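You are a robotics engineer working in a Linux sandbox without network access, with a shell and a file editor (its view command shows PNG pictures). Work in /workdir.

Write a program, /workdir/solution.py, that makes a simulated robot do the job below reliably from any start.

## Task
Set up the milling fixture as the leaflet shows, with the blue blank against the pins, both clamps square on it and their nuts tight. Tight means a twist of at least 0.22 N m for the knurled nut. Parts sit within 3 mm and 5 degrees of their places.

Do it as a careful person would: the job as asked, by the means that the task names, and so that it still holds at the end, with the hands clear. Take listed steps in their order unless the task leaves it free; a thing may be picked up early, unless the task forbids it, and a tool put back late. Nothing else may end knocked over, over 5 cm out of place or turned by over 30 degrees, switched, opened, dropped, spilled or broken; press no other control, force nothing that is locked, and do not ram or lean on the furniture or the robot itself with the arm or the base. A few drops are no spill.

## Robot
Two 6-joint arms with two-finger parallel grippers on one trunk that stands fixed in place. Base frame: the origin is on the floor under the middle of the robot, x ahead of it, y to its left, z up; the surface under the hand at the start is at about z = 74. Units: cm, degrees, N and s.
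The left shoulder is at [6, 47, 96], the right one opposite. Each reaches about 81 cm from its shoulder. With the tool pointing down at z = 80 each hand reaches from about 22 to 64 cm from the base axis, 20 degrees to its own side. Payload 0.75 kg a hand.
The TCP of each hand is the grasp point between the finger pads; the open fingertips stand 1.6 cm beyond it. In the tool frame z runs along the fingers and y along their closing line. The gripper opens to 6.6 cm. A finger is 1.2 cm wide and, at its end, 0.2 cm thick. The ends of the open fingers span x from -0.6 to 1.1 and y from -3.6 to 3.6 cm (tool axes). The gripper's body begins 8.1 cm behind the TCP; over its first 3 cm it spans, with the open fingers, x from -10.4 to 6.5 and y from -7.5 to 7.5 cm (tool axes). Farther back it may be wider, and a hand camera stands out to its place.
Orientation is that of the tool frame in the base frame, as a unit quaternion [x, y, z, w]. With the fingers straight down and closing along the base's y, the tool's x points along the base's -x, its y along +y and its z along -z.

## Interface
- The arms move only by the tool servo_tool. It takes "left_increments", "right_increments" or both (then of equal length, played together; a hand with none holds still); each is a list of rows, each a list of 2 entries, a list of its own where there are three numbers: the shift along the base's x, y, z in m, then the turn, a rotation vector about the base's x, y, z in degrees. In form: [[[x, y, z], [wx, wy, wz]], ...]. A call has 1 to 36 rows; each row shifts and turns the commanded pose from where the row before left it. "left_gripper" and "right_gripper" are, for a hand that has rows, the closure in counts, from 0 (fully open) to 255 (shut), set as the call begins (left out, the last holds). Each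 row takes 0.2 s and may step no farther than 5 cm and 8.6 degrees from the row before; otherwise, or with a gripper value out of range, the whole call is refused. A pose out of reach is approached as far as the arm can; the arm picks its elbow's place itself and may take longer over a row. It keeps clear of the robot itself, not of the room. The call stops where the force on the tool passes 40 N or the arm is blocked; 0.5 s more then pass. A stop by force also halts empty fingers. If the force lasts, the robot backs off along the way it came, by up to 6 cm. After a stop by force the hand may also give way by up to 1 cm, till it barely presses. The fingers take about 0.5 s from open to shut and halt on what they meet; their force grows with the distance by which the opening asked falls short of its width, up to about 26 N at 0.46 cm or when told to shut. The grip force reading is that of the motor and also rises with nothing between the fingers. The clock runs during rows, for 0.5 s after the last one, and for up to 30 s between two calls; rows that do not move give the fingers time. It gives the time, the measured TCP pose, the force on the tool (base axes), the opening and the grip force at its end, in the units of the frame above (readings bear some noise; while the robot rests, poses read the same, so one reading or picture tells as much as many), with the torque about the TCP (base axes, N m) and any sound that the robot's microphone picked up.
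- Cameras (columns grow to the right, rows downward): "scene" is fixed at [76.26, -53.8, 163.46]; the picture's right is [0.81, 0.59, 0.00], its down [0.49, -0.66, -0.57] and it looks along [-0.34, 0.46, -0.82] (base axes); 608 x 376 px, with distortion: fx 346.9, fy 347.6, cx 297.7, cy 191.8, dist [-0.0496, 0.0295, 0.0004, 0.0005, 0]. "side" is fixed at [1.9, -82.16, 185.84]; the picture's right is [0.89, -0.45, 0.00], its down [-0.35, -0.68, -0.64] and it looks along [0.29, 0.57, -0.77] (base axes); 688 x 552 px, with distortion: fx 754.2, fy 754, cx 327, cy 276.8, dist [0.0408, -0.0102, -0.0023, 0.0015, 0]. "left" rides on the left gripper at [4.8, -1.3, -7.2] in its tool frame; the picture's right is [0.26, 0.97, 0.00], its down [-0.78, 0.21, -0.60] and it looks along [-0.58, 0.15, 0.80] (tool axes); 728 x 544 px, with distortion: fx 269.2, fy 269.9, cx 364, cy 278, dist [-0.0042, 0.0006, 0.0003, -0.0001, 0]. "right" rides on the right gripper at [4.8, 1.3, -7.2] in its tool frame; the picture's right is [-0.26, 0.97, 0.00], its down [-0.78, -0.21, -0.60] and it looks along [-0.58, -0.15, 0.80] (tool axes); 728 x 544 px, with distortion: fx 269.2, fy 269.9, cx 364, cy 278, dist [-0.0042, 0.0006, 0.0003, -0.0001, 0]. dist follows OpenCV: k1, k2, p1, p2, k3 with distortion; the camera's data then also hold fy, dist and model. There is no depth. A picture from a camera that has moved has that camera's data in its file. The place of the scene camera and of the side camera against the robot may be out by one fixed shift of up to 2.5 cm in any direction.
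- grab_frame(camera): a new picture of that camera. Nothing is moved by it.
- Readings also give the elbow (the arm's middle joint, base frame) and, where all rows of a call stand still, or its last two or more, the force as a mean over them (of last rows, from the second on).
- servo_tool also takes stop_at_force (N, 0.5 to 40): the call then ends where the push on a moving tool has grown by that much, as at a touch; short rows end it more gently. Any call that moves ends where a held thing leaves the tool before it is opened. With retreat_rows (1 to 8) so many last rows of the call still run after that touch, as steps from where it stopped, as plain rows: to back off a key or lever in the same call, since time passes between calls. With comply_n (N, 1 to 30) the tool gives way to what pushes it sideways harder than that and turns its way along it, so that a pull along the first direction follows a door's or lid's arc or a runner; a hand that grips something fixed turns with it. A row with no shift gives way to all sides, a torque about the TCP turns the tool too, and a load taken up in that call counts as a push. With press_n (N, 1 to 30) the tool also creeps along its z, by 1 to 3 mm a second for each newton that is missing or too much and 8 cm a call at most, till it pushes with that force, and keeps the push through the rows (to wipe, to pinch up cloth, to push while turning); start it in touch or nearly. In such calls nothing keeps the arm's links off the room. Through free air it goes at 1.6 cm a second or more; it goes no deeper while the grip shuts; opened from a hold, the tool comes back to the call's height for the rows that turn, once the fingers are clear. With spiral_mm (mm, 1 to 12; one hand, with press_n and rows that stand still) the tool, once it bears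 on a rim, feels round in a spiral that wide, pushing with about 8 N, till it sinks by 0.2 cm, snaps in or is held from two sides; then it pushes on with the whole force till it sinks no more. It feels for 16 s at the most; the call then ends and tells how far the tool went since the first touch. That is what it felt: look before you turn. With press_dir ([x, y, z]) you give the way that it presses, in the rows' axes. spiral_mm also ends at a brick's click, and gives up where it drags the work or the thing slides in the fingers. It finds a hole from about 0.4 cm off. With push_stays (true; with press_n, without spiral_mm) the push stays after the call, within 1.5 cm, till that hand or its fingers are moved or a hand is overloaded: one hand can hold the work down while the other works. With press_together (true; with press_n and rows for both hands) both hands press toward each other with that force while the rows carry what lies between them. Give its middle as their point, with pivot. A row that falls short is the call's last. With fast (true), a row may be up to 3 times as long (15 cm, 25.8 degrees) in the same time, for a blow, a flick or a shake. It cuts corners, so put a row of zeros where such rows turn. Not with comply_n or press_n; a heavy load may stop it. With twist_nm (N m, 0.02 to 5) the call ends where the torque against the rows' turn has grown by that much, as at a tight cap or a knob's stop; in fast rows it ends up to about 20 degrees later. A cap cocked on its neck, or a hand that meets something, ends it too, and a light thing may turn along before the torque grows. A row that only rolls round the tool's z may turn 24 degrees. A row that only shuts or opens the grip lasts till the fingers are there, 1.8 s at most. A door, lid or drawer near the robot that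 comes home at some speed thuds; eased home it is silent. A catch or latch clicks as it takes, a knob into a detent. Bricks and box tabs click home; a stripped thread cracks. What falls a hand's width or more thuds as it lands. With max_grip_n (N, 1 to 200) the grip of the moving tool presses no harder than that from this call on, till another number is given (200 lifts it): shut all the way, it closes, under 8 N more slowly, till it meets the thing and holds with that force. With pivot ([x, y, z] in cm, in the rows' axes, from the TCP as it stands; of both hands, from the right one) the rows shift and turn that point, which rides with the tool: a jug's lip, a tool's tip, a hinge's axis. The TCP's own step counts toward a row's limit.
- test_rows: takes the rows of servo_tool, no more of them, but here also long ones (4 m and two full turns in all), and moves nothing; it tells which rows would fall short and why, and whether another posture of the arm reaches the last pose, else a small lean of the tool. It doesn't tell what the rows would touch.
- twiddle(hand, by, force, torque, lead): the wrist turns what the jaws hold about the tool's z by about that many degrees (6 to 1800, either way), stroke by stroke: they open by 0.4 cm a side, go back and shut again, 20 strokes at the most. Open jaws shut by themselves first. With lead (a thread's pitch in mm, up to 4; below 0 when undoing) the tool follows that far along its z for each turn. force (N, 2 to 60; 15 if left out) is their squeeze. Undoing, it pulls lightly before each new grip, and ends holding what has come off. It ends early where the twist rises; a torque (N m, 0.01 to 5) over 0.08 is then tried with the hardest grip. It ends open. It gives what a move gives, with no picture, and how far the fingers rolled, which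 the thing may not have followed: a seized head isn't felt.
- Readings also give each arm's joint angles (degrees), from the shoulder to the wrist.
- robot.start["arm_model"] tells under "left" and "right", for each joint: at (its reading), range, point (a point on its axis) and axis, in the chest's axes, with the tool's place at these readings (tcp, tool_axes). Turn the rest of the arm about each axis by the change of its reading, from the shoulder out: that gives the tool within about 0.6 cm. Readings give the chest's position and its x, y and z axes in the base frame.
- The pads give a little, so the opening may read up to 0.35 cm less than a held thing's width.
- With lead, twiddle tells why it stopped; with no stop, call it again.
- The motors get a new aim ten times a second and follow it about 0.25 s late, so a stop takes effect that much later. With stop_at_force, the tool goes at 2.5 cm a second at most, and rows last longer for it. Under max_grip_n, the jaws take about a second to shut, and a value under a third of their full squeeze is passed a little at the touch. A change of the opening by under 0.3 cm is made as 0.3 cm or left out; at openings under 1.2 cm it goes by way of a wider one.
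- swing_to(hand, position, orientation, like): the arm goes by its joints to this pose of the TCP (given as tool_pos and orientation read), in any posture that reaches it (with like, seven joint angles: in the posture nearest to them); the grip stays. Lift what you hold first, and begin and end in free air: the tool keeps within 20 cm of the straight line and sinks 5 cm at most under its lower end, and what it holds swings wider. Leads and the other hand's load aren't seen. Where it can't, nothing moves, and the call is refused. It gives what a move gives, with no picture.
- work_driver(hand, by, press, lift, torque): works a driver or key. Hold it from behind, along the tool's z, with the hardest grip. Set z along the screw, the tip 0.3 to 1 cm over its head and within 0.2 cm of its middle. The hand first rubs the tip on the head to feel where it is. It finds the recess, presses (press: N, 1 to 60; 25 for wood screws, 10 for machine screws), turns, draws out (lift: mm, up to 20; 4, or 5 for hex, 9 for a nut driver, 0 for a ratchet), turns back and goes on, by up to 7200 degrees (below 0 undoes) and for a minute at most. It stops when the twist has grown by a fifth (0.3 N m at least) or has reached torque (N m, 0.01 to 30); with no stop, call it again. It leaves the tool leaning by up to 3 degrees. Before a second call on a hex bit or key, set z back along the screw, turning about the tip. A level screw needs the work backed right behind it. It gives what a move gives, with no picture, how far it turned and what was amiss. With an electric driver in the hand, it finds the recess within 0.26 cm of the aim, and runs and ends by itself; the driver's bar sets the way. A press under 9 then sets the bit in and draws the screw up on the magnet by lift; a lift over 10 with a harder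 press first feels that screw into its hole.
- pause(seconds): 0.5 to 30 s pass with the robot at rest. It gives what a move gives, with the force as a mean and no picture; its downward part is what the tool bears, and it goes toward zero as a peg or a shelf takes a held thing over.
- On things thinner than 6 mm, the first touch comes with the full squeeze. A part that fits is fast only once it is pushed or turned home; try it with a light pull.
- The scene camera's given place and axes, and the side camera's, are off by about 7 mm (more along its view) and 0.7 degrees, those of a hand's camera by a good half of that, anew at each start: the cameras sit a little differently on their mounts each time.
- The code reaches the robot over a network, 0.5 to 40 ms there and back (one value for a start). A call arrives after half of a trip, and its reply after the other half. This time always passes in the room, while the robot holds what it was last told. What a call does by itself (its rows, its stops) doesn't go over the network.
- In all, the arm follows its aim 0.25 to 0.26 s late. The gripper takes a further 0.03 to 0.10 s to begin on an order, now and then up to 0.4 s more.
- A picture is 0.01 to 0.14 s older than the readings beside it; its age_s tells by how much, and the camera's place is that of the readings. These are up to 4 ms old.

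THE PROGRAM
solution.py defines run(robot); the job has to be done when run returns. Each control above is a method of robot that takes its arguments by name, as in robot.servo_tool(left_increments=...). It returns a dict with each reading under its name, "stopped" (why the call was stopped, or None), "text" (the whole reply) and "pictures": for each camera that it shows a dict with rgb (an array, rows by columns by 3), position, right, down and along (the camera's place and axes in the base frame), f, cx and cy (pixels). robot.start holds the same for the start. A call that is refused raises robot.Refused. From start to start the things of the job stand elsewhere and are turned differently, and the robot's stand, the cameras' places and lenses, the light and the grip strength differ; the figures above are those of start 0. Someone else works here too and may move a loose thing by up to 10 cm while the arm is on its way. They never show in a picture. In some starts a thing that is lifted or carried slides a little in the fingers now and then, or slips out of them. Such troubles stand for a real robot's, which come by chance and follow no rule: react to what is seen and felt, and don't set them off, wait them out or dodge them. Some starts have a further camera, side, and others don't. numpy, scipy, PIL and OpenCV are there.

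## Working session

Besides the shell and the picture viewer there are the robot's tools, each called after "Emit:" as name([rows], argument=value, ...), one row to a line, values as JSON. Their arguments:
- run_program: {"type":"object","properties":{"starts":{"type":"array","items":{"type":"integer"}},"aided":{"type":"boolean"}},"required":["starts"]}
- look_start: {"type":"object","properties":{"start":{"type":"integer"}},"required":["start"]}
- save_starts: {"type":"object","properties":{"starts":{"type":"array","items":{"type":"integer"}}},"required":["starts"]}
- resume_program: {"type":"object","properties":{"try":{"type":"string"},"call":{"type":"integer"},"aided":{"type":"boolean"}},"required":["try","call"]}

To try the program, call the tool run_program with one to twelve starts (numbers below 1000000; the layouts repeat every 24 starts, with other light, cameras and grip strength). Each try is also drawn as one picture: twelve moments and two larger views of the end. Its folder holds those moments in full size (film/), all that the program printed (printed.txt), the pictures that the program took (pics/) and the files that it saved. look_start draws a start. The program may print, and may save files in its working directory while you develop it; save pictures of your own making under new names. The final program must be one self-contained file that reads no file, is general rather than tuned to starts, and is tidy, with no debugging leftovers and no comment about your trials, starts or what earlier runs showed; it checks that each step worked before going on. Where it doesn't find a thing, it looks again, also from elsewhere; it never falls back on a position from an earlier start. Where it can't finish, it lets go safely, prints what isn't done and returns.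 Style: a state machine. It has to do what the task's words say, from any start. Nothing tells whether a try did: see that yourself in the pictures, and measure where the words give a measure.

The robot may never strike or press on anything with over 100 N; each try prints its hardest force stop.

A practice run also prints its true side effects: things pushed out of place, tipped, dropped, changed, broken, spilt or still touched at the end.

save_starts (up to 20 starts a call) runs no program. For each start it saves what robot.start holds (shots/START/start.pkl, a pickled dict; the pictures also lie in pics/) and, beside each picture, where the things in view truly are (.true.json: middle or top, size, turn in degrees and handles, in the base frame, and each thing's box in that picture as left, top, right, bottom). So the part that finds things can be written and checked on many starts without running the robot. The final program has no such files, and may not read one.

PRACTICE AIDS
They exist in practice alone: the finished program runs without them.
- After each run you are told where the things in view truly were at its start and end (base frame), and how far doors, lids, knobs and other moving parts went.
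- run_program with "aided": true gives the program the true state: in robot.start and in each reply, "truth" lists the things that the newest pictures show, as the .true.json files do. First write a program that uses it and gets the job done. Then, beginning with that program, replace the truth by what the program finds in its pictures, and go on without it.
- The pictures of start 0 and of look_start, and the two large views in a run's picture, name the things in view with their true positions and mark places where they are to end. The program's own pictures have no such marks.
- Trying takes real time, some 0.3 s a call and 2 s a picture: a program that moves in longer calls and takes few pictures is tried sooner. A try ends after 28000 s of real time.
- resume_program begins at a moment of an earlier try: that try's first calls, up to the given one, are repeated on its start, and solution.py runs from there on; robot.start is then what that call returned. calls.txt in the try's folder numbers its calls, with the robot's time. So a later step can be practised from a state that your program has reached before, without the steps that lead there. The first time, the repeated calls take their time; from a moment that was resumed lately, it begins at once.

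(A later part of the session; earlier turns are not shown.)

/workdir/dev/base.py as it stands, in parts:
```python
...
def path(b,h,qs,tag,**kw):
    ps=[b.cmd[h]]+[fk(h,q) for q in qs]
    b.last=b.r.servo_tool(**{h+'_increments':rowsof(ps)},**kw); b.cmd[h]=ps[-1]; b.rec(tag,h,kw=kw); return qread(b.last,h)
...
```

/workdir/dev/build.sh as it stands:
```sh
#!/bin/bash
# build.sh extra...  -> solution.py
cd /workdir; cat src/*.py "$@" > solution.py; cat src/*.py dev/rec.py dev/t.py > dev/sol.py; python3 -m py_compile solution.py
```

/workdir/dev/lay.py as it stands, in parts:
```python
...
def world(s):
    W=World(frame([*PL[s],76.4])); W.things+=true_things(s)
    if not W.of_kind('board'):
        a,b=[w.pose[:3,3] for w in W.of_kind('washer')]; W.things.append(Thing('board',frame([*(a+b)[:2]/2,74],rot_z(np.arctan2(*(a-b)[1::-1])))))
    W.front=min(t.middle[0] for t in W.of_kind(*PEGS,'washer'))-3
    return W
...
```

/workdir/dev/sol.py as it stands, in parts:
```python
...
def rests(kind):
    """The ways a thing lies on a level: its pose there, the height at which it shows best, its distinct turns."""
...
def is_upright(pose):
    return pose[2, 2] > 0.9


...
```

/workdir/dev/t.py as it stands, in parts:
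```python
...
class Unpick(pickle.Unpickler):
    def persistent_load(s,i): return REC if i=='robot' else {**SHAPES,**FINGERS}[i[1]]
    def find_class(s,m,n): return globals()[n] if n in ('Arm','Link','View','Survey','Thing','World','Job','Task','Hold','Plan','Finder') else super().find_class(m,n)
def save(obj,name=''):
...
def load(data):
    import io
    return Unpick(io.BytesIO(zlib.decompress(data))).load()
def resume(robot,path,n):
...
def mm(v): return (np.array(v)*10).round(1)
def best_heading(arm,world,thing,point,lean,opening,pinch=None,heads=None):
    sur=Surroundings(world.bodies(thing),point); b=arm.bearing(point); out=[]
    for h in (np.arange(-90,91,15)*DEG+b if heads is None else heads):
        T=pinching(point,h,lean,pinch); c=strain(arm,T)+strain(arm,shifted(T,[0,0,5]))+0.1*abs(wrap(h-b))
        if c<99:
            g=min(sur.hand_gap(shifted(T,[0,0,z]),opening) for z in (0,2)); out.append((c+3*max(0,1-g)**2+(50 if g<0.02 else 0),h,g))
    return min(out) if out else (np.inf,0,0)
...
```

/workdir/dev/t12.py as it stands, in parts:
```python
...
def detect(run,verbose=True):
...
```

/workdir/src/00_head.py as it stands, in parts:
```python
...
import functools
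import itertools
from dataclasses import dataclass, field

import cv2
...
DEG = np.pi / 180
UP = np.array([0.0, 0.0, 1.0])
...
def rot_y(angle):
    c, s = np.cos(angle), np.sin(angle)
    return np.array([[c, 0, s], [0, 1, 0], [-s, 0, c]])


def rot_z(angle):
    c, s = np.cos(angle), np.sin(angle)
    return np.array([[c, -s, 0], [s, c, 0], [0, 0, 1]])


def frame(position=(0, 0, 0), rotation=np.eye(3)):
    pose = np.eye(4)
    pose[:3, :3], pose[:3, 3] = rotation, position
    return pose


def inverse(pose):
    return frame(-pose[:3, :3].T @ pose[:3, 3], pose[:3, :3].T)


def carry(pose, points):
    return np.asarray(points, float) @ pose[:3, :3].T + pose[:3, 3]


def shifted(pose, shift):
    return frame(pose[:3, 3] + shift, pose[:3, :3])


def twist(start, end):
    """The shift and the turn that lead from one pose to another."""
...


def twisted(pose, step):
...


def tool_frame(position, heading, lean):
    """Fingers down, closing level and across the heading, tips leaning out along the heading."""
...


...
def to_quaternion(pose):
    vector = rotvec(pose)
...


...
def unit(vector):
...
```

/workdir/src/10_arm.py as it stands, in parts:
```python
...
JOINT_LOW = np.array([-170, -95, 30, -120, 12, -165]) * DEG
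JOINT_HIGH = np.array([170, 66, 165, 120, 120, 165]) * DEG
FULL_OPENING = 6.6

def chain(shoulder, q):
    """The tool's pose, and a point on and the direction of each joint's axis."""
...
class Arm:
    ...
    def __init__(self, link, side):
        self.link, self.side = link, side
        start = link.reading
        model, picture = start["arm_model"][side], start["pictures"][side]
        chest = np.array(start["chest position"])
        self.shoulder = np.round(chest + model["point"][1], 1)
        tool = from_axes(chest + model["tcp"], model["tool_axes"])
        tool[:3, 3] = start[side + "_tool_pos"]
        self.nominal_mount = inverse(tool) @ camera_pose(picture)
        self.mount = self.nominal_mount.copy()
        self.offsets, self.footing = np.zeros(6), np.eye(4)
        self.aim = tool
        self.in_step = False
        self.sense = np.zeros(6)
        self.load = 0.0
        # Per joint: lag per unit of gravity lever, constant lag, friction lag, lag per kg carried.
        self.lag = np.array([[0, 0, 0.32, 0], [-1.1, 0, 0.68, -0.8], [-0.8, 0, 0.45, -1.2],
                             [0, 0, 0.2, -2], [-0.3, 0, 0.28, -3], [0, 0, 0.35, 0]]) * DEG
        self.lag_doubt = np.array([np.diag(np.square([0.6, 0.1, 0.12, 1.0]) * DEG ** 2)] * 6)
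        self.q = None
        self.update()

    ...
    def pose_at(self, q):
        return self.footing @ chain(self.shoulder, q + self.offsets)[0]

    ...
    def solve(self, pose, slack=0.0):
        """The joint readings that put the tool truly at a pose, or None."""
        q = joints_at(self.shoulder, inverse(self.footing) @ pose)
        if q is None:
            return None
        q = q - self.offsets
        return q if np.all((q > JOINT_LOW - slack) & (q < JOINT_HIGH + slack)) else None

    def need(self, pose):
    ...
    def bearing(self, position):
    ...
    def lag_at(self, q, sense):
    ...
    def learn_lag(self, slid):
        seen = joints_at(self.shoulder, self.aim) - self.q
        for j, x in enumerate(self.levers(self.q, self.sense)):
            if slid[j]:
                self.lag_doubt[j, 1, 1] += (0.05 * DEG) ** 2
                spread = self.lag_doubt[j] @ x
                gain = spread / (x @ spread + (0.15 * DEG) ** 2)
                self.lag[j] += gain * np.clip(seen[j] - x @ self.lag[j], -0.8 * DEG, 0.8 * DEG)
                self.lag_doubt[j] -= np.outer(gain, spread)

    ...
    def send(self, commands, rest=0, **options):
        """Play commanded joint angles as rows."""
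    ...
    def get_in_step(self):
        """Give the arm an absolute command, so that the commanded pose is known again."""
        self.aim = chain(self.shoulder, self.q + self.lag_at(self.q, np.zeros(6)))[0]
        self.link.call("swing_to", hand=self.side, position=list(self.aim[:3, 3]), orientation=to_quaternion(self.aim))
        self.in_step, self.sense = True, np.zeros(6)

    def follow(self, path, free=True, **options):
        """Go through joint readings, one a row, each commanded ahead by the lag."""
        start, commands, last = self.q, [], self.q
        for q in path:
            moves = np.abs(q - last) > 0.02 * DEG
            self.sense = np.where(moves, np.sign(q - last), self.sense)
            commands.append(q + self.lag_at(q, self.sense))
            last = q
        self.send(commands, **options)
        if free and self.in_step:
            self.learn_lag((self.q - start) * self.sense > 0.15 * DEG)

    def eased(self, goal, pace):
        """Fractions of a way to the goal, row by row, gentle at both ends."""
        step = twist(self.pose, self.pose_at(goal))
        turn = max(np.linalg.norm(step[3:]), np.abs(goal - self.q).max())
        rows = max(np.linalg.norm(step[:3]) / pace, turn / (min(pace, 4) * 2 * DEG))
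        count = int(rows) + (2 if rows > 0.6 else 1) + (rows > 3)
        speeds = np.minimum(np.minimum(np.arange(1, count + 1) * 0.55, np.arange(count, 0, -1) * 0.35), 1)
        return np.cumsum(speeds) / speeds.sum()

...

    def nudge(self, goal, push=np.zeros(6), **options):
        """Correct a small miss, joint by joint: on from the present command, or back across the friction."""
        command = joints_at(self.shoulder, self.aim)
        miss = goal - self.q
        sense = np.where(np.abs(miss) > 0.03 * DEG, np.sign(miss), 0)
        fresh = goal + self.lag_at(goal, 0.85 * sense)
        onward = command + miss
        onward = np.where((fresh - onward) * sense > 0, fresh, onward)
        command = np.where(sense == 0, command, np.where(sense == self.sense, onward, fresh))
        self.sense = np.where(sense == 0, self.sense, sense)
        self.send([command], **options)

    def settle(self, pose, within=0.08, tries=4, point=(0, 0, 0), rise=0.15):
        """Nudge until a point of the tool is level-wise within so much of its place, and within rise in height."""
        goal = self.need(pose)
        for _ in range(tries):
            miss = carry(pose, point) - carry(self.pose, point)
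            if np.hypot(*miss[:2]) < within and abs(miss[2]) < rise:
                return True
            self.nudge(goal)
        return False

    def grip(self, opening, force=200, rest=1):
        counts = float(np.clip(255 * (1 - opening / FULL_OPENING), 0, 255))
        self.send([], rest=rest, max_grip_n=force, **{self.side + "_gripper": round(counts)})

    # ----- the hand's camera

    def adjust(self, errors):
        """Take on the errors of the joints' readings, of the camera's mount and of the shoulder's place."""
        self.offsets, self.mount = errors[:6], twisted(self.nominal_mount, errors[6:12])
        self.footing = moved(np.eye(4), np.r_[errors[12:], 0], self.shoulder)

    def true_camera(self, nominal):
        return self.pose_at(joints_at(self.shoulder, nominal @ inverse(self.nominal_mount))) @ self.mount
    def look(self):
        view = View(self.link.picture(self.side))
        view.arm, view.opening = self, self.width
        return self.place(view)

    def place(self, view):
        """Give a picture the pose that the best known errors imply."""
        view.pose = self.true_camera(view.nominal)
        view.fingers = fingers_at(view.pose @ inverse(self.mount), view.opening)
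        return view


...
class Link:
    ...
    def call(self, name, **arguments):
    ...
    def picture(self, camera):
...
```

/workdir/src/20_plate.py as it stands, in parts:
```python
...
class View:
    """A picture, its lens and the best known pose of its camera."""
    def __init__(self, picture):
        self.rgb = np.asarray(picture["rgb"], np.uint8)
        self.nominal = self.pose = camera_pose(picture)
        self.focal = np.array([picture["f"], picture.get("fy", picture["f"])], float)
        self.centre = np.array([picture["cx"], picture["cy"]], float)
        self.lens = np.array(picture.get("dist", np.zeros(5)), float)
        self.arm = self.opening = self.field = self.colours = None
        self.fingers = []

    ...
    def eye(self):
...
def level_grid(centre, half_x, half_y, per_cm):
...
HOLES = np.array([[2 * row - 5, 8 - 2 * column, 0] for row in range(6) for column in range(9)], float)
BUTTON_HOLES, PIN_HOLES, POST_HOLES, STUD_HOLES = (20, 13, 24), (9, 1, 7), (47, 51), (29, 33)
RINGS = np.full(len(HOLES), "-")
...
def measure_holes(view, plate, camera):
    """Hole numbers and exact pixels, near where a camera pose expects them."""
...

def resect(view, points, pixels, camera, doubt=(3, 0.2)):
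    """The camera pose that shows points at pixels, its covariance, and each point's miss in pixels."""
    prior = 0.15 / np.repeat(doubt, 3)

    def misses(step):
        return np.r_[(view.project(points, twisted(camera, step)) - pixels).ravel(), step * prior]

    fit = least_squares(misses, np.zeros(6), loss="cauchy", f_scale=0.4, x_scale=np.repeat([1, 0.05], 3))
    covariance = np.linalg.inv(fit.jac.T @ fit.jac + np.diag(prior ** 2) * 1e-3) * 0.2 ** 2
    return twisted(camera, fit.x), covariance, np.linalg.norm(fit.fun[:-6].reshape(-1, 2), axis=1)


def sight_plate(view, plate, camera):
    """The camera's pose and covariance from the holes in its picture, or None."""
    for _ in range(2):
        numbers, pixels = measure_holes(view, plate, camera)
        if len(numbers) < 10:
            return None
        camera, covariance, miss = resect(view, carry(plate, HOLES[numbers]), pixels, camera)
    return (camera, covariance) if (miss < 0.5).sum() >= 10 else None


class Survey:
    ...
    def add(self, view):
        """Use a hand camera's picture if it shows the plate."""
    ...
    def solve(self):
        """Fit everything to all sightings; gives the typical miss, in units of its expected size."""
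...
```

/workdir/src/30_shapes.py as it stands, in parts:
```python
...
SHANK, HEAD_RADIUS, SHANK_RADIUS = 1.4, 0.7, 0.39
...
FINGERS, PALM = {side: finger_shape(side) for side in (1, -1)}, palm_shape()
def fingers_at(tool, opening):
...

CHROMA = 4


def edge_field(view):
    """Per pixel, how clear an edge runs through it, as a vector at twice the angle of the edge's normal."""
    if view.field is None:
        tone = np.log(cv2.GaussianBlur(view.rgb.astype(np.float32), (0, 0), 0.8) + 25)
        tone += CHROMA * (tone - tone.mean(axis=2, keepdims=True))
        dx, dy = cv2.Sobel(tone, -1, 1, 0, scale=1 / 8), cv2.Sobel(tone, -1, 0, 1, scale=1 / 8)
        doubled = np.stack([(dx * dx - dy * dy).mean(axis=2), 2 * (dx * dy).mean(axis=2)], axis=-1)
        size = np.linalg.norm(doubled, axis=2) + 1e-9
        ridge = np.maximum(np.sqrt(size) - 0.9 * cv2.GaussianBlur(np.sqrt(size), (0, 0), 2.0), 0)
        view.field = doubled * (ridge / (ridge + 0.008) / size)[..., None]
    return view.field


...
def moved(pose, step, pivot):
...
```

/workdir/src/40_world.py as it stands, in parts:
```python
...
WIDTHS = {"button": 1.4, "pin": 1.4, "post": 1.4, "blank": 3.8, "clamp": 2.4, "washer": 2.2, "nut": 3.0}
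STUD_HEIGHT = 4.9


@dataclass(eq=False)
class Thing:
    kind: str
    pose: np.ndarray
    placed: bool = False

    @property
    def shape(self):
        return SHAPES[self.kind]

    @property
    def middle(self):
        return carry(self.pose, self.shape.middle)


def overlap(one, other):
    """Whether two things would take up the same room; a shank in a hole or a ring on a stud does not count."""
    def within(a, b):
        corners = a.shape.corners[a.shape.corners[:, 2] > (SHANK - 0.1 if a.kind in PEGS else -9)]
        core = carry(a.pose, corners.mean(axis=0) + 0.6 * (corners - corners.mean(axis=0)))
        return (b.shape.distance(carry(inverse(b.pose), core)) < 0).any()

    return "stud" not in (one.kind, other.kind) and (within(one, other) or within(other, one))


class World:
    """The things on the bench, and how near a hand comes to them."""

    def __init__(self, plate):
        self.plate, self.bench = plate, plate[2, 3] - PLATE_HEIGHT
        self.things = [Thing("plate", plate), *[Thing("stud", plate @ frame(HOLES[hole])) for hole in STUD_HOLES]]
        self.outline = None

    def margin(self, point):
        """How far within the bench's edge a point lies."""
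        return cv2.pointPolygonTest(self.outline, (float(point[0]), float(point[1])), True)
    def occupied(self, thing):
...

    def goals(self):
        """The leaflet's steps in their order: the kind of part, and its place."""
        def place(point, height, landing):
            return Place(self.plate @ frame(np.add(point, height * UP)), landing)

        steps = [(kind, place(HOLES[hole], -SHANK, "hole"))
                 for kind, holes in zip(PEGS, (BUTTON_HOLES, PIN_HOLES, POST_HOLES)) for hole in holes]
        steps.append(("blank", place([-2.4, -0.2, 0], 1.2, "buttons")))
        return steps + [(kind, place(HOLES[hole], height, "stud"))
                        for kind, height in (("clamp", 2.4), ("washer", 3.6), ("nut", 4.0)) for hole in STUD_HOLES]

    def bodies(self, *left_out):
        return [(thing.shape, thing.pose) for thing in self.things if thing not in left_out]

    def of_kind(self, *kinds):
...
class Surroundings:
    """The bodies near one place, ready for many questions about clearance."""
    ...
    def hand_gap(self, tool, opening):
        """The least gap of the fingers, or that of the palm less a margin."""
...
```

```bash
cd /workdir && python3 - <<'E'
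p='/workdir/src/00_head.py'; s=open(p).read()
s=s.replace("import itertools\nfrom dataclasses import dataclass, field","import itertools\nimport time\nfrom dataclasses import dataclass")
open(p,'w').write(s)

p='/workdir/src/10_arm.py'; s=open(p).read()
s=s.replace('''        self.offsets, self.footing = np.zeros(6), np.eye(4)
''','''        self.offsets, self.footing, self.trim = np.zeros(6), np.eye(4), np.zeros(3)
        self.wood = None
''')
a=s.index("        self.lag = np.array"); b=s.index("        self.q = None")
s=s[:a]+'''        self.lag = np.array([[0, 0, 0.32, 0], [-1.4, 0.1, 0.8, -0.8], [-0.7, 0, 0.47, -1.2],
                             [-1.0, 0, 0.2, -2], [-0.6, 0, 0.1, -2], [0, 0, 0.35, 0]]) * DEG
        self.lag_doubt = np.array([np.diag(np.square([0.3, 0.1, 0.1, 1.0]) * DEG ** 2)] * 6)
'''+s[b:]
s=s.replace("return self.footing @ chain(self.shoulder, q + self.offsets)[0]","return shifted(self.footing @ chain(self.shoulder, q + self.offsets)[0], self.trim)")
s=s.replace("inverse(self.footing) @ pose)","inverse(self.footing) @ shifted(pose, -self.trim))")
s=s.replace("+= (0.05 * DEG) ** 2","+= (0.025 * DEG) ** 2").replace("(0.15 * DEG) ** 2)\n                self.lag[j]","(0.22 * DEG) ** 2)\n                self.lag[j]")
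s=s.replace('''        self.link.call("swing_to", hand=self.side, position=list(self.aim[:3, 3]), orientation=to_quaternion(self.aim))
''','''        self.link.call("swing_to", hand=self.side, position=list(self.aim[:3, 3]), orientation=to_quaternion(self.aim),
                       like=list(self.link.reading[self.side + "_joint angles"]))
''')
s=s.replace('''            moves = np.abs(q - last) > 0.02 * DEG
            self.sense = np.where(moves, np.sign(q - last), self.sense)
            commands.append(q + self.lag_at(q, self.sense))
            last = q
''','''            moves = np.abs(q - last) > 0.08 * DEG
            self.sense = np.where(moves, np.sign(q - last), self.sense)
            commands.append(q + self.lag_at(q, self.sense))
            last = np.where(moves, q, last)
''')
a=s.index("    def eased("); b=s.index("    def nudge(")
s=s[:a]+'''    def way(self, start, pose, pace, straight):
        """Joint readings, one a row, that lead from others to a pose: straight for the tool, or even in the joints."""
        first, goal = self.pose_at(start), self.need(pose)
        step = twist(first, pose)
        turn = max(np.linalg.norm(step[3:]), np.abs(goal - start).max())
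        rows = max(np.linalg.norm(step[:3]) / pace, turn / (min(pace, 4) * 2 * DEG))
        count = int(rows) + (2 if rows > 0.6 else 1) + (rows > 3)
        speeds = np.minimum(np.minimum(np.arange(1, count + 1) * 0.55, np.arange(count, 0, -1) * 0.35), 1)
        fractions = np.cumsum(speeds) / speeds.sum()
        return [self.need(twisted(first, step * f)) if straight else start + (goal - start) * f for f in fractions]

    def swing(self, pose, pace=4.0, **options):
        self.follow(self.way(self.q, pose, pace, False), **options)

    def line(self, pose, pace=1.5, **options):
        self.follow(self.way(self.q, pose, pace, True), **options)

    def raised(self, pose, height, back=0.0):
        """A pose lifted to a height, and drawn toward the shoulder by at least so much or until it is in reach."""
        inward = unit((self.shoulder - pose[:3, 3]) * [1, 1, 0])
        for more in np.arange(0, 12, 0.5):
            result = shifted(pose, max(0, height - pose[2, 3]) * UP + (back + more) * inward)
            if self.solve(result, 3 * DEG) is not None:
                return result
        return shifted(pose, max(0, height - pose[2, 3]) * UP)

'''+s[b:]
a=s.index("    def settle("); b=s.index("    # ----- the hand's camera")
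s=s[:a]+'''    def settle(self, pose, within, tries=2):
        """Nudge until the fingertips are within so much of their place along each base axis."""
        for _ in range(tries):
            if np.all(np.abs(carry(pose, FINGERTIP) - carry(self.pose, FINGERTIP)) < within):
                break
            self.nudge(self.need(pose))

    def opened(self, opening):
        """The option that sets the fingers as a call begins."""
        return {self.side + "_gripper": round(float(np.clip(255 * (1 - opening / FULL_OPENING), 0, 255)))}

    def grip(self, opening):
        self.send([], rest=1, **self.opened(opening))

    def press(self, force, **options):
        """Let the robot push the tool straight down; the commanded pose is then no longer known."""
        self.in_step = False
        self.link.call("servo_tool", **{self.side + "_increments": [[[0, 0, 0], [0, 0, 0]]] * 2}, press_n=force,
                       press_dir=[0, 0, -1], **options)

'''+s[b:]
s=s.replace("FULL_OPENING = 6.6","FULL_OPENING, FINGERTIP = 6.6, np.array([0.38, 0, 1.3])")
s=s.replace('''        view = View(self.link.picture(self.side))
''','''        time.sleep(0.25)
        view = View(self.link.picture(self.side))
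''')
s=s.replace('''        view.fingers = fingers_at(view.pose @ inverse(self.mount), view.opening)
''','''        view.tool = view.pose @ inverse(self.mount)
        view.fingers = fingers_at(view.tool, view.opening)
''')
s=s.replace('''        start, commands, last = self.q, [], self.q
''','''        if not self.in_step:
            self.get_in_step()
        start, commands, last = self.q, [], self.q
''').replace("if free and self.in_step:","if free:")
open(p,'w').write(s)

p='/workdir/src/20_plate.py'; s=open(p).read()
s=s.replace("self.arm = self.opening = self.field","self.arm = self.tool = self.opening = self.field")
s=s.replace("def resect(view, points, pixels, camera, doubt=(3, 0.2)):","def resect(view, points, pixels, camera, doubt=(3, 0.2)):")
s=s.replace('''def sight_plate(view, plate, camera):
    """The camera's pose and covariance from the holes in its picture, or None."""
    for _ in range(2):
        numbers, pixels = measure_holes(view, plate, camera)
        if len(numbers) < 10:
            return None
        camera, covariance, miss = resect(view, carry(plate, HOLES[numbers]), pixels, camera)
    return (camera, covariance) if (miss < 0.5).sum() >= 10 else None
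''','''def sight_plate(view, plate, camera, least=10, doubt=(3, 0.2)):
    """The camera's pose and covariance from the holes in its picture, or None."""
    for _ in range(2):
        numbers, pixels = measure_holes(view, plate, camera)
        if len(numbers) < least:
            return None
        camera, covariance, miss = resect(view, carry(plate, HOLES[numbers]), pixels, camera, doubt)
    return (camera, covariance) if (miss < 0.5).sum() >= least else None
''')
open(p,'w').write(s)

p='/workdir/src/30_shapes.py'; s=open(p).read()
s=s.replace("CHROMA = 4\n\n\n","").replace("tone += CHROMA * (tone","tone += 4 * (tone")
open(p,'w').write(s)

p='/workdir/src/40_world.py'; s=open(p).read()
a=s.index("    def goals("); b=s.index("    def bodies(")
s=s[:a]+s[b:]
s=s.replace('''class World:
    """The things on the bench, and how near a hand comes to them."""
''','''@dataclass(eq=False)
class Place:
    """Where a part is to rest; so far above that it meets the rim of a hole or stud, and so far it is let go."""
    pose: np.ndarray
    entry: float = 0.0
    release: float = 0.0


def in_hole(plate, hole):
    return Place(plate @ frame(HOLES[hole] - SHANK * UP), SHANK, 0.35)


def leaflet_steps(plate):
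    """The kinds of part in the leaflet's order, each with its place."""
    steps = [(kind, in_hole(plate, hole))
             for kind, holes in zip(PEGS, (BUTTON_HOLES, PIN_HOLES, POST_HOLES)) for hole in holes]
    steps.append(("blank", Place(plate @ frame([-2.4, -0.2, 1.2]))))
    for kind, height, release in (("clamp", 2.4, 0.0), ("washer", 3.6, 0.5), ("nut", 4.0, 0.5)):
        steps += [(kind, Place(plate @ frame(HOLES[hole] + height * UP), STUD_HEIGHT - height, release))
                  for hole in STUD_HOLES]
    return steps


class World:
    """The bench and the things on it."""
''')
s=s.replace("    placed: bool = False\n","")
s=s.replace("STUD_HEIGHT = 4.9",'MASSES = {"blank": 0.5, "clamp": 0.17, "nut": 0.07}\nSTUD_HEIGHT = 4.9')
open(p,'w').write(s)
E
cat > src/50_plan.py <<'E'

# ---------------------------------------------------------------- planning

@dataclass(eq=False)
class Hold:
    """A way to hold a part: its pose in the tool's frame."""
    pose: np.ndarray
    cost: float


@dataclass
class Carry:
    """One arm's way with a part: the tool's pose where it takes it and where it leaves it."""
    cost: float
    arm: Arm
    hold: Hold
    pick: np.ndarray
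    opening: float
    place: Place
    drop: np.ndarray


def holding(point, heading, lean, depth):
    """The part's pose in a tool that pinches a point of it, with the fingers' lowest corner so far below that."""
    corner = np.array([0.38 + 0.55 * np.sign(lean) * min(1, abs(lean) / (10 * DEG)), 0, 1.6])
    down = np.array([np.sin(lean), 0, np.cos(lean)])
    pinch = np.array([0.38, 0, corner[2] - (depth - (corner[0] - 0.38) * down[0]) / down[2]])
    return frame(pinch) @ inverse(tool_frame(point, heading, lean))


@functools.cache
def holds_of(kind):
    holds = []
    for degrees in (0, 10, 18, 25, 30, 35, 40, 45, 50, -10, -18, -25, -30, -35, -40, -45, -50):
        lean = degrees * DEG
        cost = 0.6 * (degrees / 40) ** 2 + 0.008 * max(0, abs(degrees) - 40) ** 2 + 0.8 * (degrees < 0)
        if kind == "blank":
            holds += [Hold(holding([0, y, 0.8], np.pi / 2, lean, 0.6), cost + 2 * abs(y)) for y in (0, -1, 1)]
        elif kind == "clamp":
            holds += [Hold(holding([x, 0, 0.8], heading, lean, 0.6), cost + 0.6 * abs(x - 1.4))
                      for x in (1.4, 0, 3) for heading in (0, np.pi)]
        elif kind == "washer":
            holds.append(Hold(holding([0, 0, 0.2], 0, lean, 0.45), cost))
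            if abs(degrees) < 20:
                holds.append(Hold(holding([0, 0, 0.25], 0, lean, 0.24), cost + 2))
        elif kind == "nut":
            holds.append(Hold(holding([0, 0, 1.15], 0, lean, 0.7), cost))
        else:
            height = {"button": 2.1, "pin": 2.6, "post": 2.7}[kind]
            holds.append(Hold(holding([0, 0, height], 0, lean, 0.7), cost))
            if degrees % 10 == 0 or abs(degrees) == 45:
                lying = frame(rotation=rot_y(np.pi / 2))
                holds += [Hold(holding([height, 0, 0], heading, lean, 0.56) @ lying, cost + 1) for heading in (0, np.pi)]
    return holds


def turns_of(kind):
    """The turns about its own z under which a part is the same."""
    step = {"blank": 180, "clamp": 360}.get(kind, 15)
    return [frame(rotation=rot_z(angle)) for angle in np.arange(0, 360, step) * DEG]


def strain(arm, tool):
    """How awkward a pose is for an arm: 0 when easy, infinite when out of reach."""
    q = arm.solve(tool)
    if q is None:
        return np.inf
    spare = np.minimum(q - JOINT_LOW, JOINT_HIGH - q) / DEG
    return float(2 * (np.maximum(1 - spare / [20, 10, 20, 30, 20, 25], 0) ** 2).sum() + 0.05 * q[5] ** 2)


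def crowding(around, bench, tool, opening):
    """The cost of having the hand near other things as it comes down to a pose; infinite where it would touch."""
    fingers = np.vstack([carry(pose, shape.corners) for shape, pose in fingers_at(tool, opening)])
    if carry(tool, PALM.corners)[:, 2].min() < bench + 0.4 or fingers[:, 2].min() < bench - 0.05:
        return np.inf
    gap = around.hand_gap(tool, opening)
    if gap > 0.05:
        gap = min(gap, around.hand_gap(shifted(tool, 1.5 * UP), opening))
    return 5 * max(0, 1 - gap / 0.8) ** 2 if gap > 0.05 else np.inf


class Stance:
    """The best ways for the hands to have one part at one pose."""

    def __init__(self, world, part, pose, spares):
        self.kind, self.pose, self.spares, self.bench = part.kind, pose, spares, world.bench
        self.around = Surroundings(world.bodies(part), pose[:3, 3])
        self.found = {}

    def best(self, arm, hold):
        """The cost, the tool's pose and the fingers' opening."""
        if (arm, hold) not in self.found:
            tools = [self.pose @ turn @ inverse(hold.pose) for turn in turns_of(self.kind)]
            tools = [tool for tool in tools if abs(tool[2, 1]) < 0.1 and tool[2, 2] < -0.62]
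            best = (np.inf, None, None)
            for cost, tool in sorted(((strain(arm, tool), tool) for tool in tools), key=lambda pair: pair[0]):
                if cost < best[0] and arm.solve(shifted(tool, 4 * UP), 3 * DEG) is not None:
                    for spare, extra in self.spares:
                        opening = WIDTHS[self.kind] + 2 * spare
                        if cost + extra < best[0]:
                            total = cost + extra + crowding(self.around, self.bench, tool, opening)
                            best = min(best, (total, tool, opening), key=lambda way: way[0])
            self.found[arm, hold] = best
        return self.found[arm, hold]


TAKING, LEAVING = ((0.7, 0), (0.45, 0.6), (0.3, 1.5)), ((0.35, 0),)
RELAY_COST = 4.0


def ranked(stance, arms):
    """Each arm and hold that is possible in a stance, the cheapest first."""
    ways = [(stance.best(arm, hold)[0] + hold.cost, arm, hold) for arm in arms for hold in holds_of(stance.kind)]
    return sorted([way for way in ways if way[0] < np.inf], key=lambda way: way[0])


def cheapest(ways, stance):
    """The way that is best when it also has to serve in another stance."""
    best = (np.inf, None, None)
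    for cost, arm, hold in ways:
        if cost < best[0]:
            best = min(best, (cost + stance.best(arm, hold)[0], arm, hold), key=lambda way: way[0])
    return best


def relay_places(world, part, arms):
    """Free places that suit both arms, each with the cost of leaving the part there."""
    places = []
    if part.kind in PEGS:
        places = [(0, in_hole(world.plate, hole)) for hole in np.flatnonzero((RINGS == "-") & (HOLES[:, 0] < -2))]
        places = [(cost, place) for cost, place in places if not world.occupied(Thing(part.kind, place.pose))
                  and np.linalg.norm(place.pose[:3, 3] - part.pose[:3, 3]) > 1]
        if is_upright(part.pose):
            return places
    rest = rests(part.kind)[-1][0]
    turns = np.arange(0, {"blank": 180, "washer": 1, "nut": 1}.get(part.kind, 360), 22.5) * DEG
    spots = list(level_grid([42, 0, world.bench], 18, 31, 0.4).reshape(-1, 3))
    spots.sort(key=lambda spot: max(np.linalg.norm(spot - arm.shoulder) for arm in arms))
    used = []
    for spot in spots:
        if len(used) < 10 and world.margin(spot) > 4 and all(np.linalg.norm(spot - other) > 3 for other in used):
            around = Surroundings(world.bodies(part), spot, 12)
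            poses = [frame(spot, rot_z(turn)) @ rest for turn in turns]
            poses = [pose for pose in poses if around.gap(part.shape, pose) > 1.5
                     and min(map(world.margin, carry(pose, part.shape.corners))) > 1.5]
            places += [(2 * (part.kind in PEGS), Place(pose)) for pose in poses]
            used += [spot] if poses else []
    return places


def plan_carry(world, arms, part, goal):
    """The next carry on the best way to the goal: straight there, or to a place where the part is taken anew."""
    start = Stance(world, part, part.pose, TAKING)
    end = Stance(world, part, shifted(goal.pose, goal.release * UP), LEAVING)
    firsts = ranked(start, arms)
    best, arm, hold = cheapest(firsts, end)
    choice = (arm, hold, goal, end)
    if firsts and best > RELAY_COST + firsts[0][0]:
        lasts = ranked(end, arms)[:12]
        for extra, place in relay_places(world, part, arms):
            middle = Stance(world, part, place.pose, TAKING)
            cost, arm, hold = cheapest(firsts[:20], middle)
            cost += RELAY_COST + extra
            if cost < best:
                onward = cheapest(lasts, middle)[0]
                cost += onward if onward < np.inf else 30 if place.entry else 60
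            if cost < best:
                best, choice = cost, (arm, hold, place, middle)
    if best == np.inf:
        return None
    arm, hold, place, stance = choice
    return Carry(best, arm, hold, *start.best(arm, hold)[1:], place, stance.best(arm, hold)[1])


@dataclass
class Shove:
    """A level stroke of the shut fingers, and where it should leave the part."""
    cost: float
    arm: Arm
    start: np.ndarray
    stroke: np.ndarray
    result: np.ndarray


def slid(part, point, stroke, spread):
    """The poses through which a flat part goes when a point of it is moved; spread is how wide it bears."""
    poses, count = [part.pose], int(np.linalg.norm(stroke) / 0.7) + 1
    for _ in range(count):
        middle = carry(poses[-1], part.shape.middle)
        across = np.cross(UP, carry(poses[-1], point) - middle)
        turn = across @ stroke / count / (spread ** 2 + across @ across)
        poses.append(moved(poses[-1], np.r_[stroke / count - turn * across, turn * UP], middle))
    return poses


def shove_start(world, arm, part, contact, stroke, floor):
    """The cost and the tool's pose for shut fingers just behind a point of a part, clear for a stroke."""
    own, others = Surroundings([(part.shape, part.pose)], contact), Surroundings(world.bodies(part), contact)
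    best = (np.inf, None)
    for lean, swivel in itertools.product((0, 15, 25, 35, 42), (0, 20, -20, 45, -45)):
        cost = (lean / 40) ** 2 + abs(swivel) / 90
        tool = tool_frame(contact, arm.bearing(contact) + swivel * DEG, lean * DEG)
        lowest = carry(tool, FINGERS[1].corners)[:4]
        tool = shifted(tool, np.r_[(contact - lowest.mean(axis=0))[:2], floor - lowest[:, 2].min()])
        if cost >= best[0] or arm.solve(tool) is None:
            continue
        backs = (back for back in np.arange(0.4, 4, 0.15) if own.hand_gap(shifted(tool, -back * unit(stroke)), 0) > 0.35)
        tool = shifted(tool, -next(backs, 9) * unit(stroke))
        for share in (0, 0.5, 1):
            pose = shifted(tool, share * stroke)
            cost += (strain(arm, pose) + crowding(others, world.bench, pose, 0)) / 3 if cost < best[0] else 0
        best = min(best, (cost, tool), key=lambda way: way[0])
    return best


def plan_rake(world, arms, part):
    """A pull from behind that turns a far blank or clamp and draws it in, to where it can be picked up; or None."""
    arm = min(arms, key=lambda arm: np.linalg.norm(arm.shoulder - part.middle))
    sizes = np.ptp(part.shape.corners, axis=0)
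    short, long = np.eye(3)[np.argsort(sizes[:2])]
    inward = unit((arm.shoulder - part.middle) * [1, 1, 0])
    short = short * -np.sign(inward @ part.pose[:3, :3] @ short)
    around = Surroundings(world.bodies(part), part.middle)
    best = None
    for along, slant, length in itertools.product((0.38, -0.38, 0.2, -0.2), (0, 0.5), (3, 5, 7)):
        point = part.shape.middle + sizes * (along * long + short / 2)
        stroke = length * unit(slant * inward - part.pose[:3, :3] @ short)
        ways = [slid(part, point, stroke, spread * part.shape.radius) for spread in (0.6, 1.0)]
        gap = min(around.gap(part.shape, pose) for poses in ways for pose in poses[1:])
        if gap < 0.3 or min(world.margin(carry(poses[-1], part.shape.middle)) for poses in ways) < 8:
            continue
        picks = [ranked(Stance(world, part, poses[-1], TAKING), [arm]) for poses in ways]
        cost = np.mean([pick[0][0] if pick else 20 - length for pick in picks]) + 0.1 * length + 2 * max(0, 1.3 - gap)
        if best is None or cost < best.cost:
            stroke += 0.35 * unit(stroke)
            extra, start = shove_start(world, arm, part, carry(part.pose, point), stroke, world.bench + 0.3)
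            if cost + extra < (np.inf if best is None else best.cost):
                best = Shove(cost + extra, arm, start, stroke, ways[1][-1])
    return best
E
cat > dev/lay2.py <<'E'
import sys,time; sys.path.insert(0,'/workdir/dev')
from t12 import *
def getworld(run):
    f=f'/tmp/w_{run}.pkl'
    if not os.path.exists(f):
        link,survey,views,W=detect(run); pickle.dump((W.plate,W.outline,[(t.kind,t.pose) for t in W.things]),open(f,'wb'))
    link,survey,views=S.load(open(sorted(glob.glob(f'/workdir/runs/{run}/state_*.pkz'))[0],'rb').read())
    pl,out,th=pickle.load(open(f,'rb')); W=World(pl); W.outline=out; W.things=[Thing(*t) for t in th]
    return list(link.arms.values()),W
def lean_of(T): return np.arctan2(T[2,0],-T[2,2])/-DEG
def simulate(arms,W,name):
    line=''; t0=time.time(); done=set()
    for kind,goal in leaflet_steps(W.plate):
        loose=[t for t in W.of_kind(kind) if t not in done]; part=min(loose,key=lambda t:np.linalg.norm(t.middle-goal.pose[:3,3]))
        line+=f' {kind[:2]}'
        for i in range(5):
            c=plan_carry(W,arms,part,goal)
            if kind in('blank','clamp') and (c is None or c.cost>14):
                r=plan_rake(W,arms,part)
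                if r: line+=f'[rake {r.cost:.1f} l{lean_of(r.start):.0f} {np.linalg.norm(r.stroke):.0f}cm]'; part.pose=r.result; continue
            if c is None: line+='[NONE d=%.0f]'%min(np.hypot(*(part.middle-a.shoulder)[:2]) for a in arms); break
            line+=f'{c.arm.side[0].upper()}{lean_of(c.pick):.0f}'+(f'/{lean_of(c.drop):.0f}' if abs(lean_of(c.drop)-lean_of(c.pick))>3 else '')+(f'({c.cost:.0f})' if i==0 and c.cost>3.5 else '')
            part.pose=c.place.pose
            if c.place is goal: break
            line+='>'+('h' if c.place.entry else 'f')
        part.pose=goal.pose; done.add(part)
    print(name,W.plate[:2,3].round(),f'{time.time()-t0:.0f}s',line,flush=True)
if __name__=='__main__':
    for r in sys.argv[1:]: simulate(*getworld(r),r)
E
python3 - <<'E'
p='/workdir/dev/t.py'; s=open(p).read()
s=s[:s.index('def best_heading')]
s=s.replace("('Arm','Link','View','Survey','Thing','World','Job','Task','Hold','Plan','Finder')","('Arm','Link','View','Survey','Thing','World','Job','Hold','Place','Carry','Shove','Step')")
s=s.replace("    return Unpick(io.BytesIO(zlib.decompress(data))).load()","""    obj=Unpick(io.BytesIO(zlib.decompress(data))).load()
    for a in (obj[0] if isinstance(obj,tuple) else obj.link).arms.values(): a.__dict__.setdefault('trim',np.zeros(3))
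    return obj""")
open(p,'w').write(s)
E
bash dev/build.sh; (python3 dev/lay2.py 013_start{0,1,2,3,4,5} > /tmp/a.txt 2>&1 &  python3 dev/lay2.py 013_start{6,7,8,9,10,11} >/tmp/b.txt 2>&1; wait); cat /tmp/a.txt /tmp/b.txt | grep -v '| lea'; grep -h '!!.*!!' /tmp/a.txt /tmp/b.txt
```

```text
013_start0 [ 45. -10.] 7s  buR25 buR0 buL-45(5) piR18 piL18 piL45 poR18 poR0 blR25 clR10 clR0 waR0 waR0 nuR0 nuR0
013_start1 [55. -0.] 8s  buL25 buL30 buL40(4) piL18 piL25 piL40 poL50(6) poL25(8)>hR-50 bl[rake 1.6 l25 7cm]R35 clR10(6)>fL45 clR40 waR40(4) waR25 nuR40 nuR25
013_start2 [46. 10.] 6s  buL0 buL0 buL0 piL0 piL0 piL0 poL10 poL10 bl[rake 6.2 l42 5cm]R45>fL18 clR0(4)>fL0 clR10(4)>fL10 waL35 waR30 nuR45 nuR30
013_start3 [45. 10.] 7s  buL0 buL0 buL0 piL0 pi[NONE d=26] piL0 poL10 poL10 blR10(4)>fL0 clR18(4)>fL0 clR0(4)>fL10 waR45(6) waR30 nuR45 nuR30
013_start4 [50.  1.] 13s  buL18 buL18 buL30 piL0 piL10 piL0(67)>fL0>fL0>fL0>fL0>f poL35 poL-40(5) blR40(7)>fL25 clR0(4)>fL25 clR25 waR35 waR18 nuR35 nuR18
013_start5 [45. 11.] 8s  buL18 buL25 buL0 piL0 piL0 piL0 poL0 poL10 bl[rake 2.5 l35 7cm]R18>fL0 clR0(4)>fL0 clR0(4)>fL10 waL35 waR30 nuR45 nuR30
013_start6 [ 45. -10.] 8s  buR-45(6) buR10(67)>fL40/-50 buR40 piL10 piL18 piL40 poR35 poR45(4) blR25(4) clR10 clR0 waR0 waR0 nuR0 nuR10
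013_start7 [50.  0.] 13s  buL18 buL18 buL35 piL0 piL0 piL30 poL35 poL10(6)>hR35 blR40(6)>fL25 clL45 cl[rake 0.6 l15 3cm]R18 waR35 waR18 nuR35 nuR18
013_start8 [45. 10.] 7s  buL18 buL0 buL0 piL0 piL0 piL0 poL0 poL10 bl[NONE d=69] clL40 clR0(4)>fL10 waL40(4) waR30 nuR45 nuR30
013_start9 [ 45. -10.] 7s  buR18 buL35 buL45(5) piR10 piL18 piL45 poR10 poR18 blR0 clR0 clR0 waR0 waR0 nuR10 nuR0
013_start10 [55.  0.] 8s  buL25 buL35 buL40 piL10 piL18 piL35 poL45(4) poL25(8)>hR-50 bl[rake 2.8 l25 5cm]R35 clR0(9)>fL40 clR40 waR40(4) waR25 nuR45 nuR30
013_start11 [50.  0.] 8s  buL18 buL18 buL35 piL0 piL25 piL40 poL35 poL10(5)>hR35 blR25 clR25(5)>fL25 clR25 waR35 waR18 nuR35 nuR18
```

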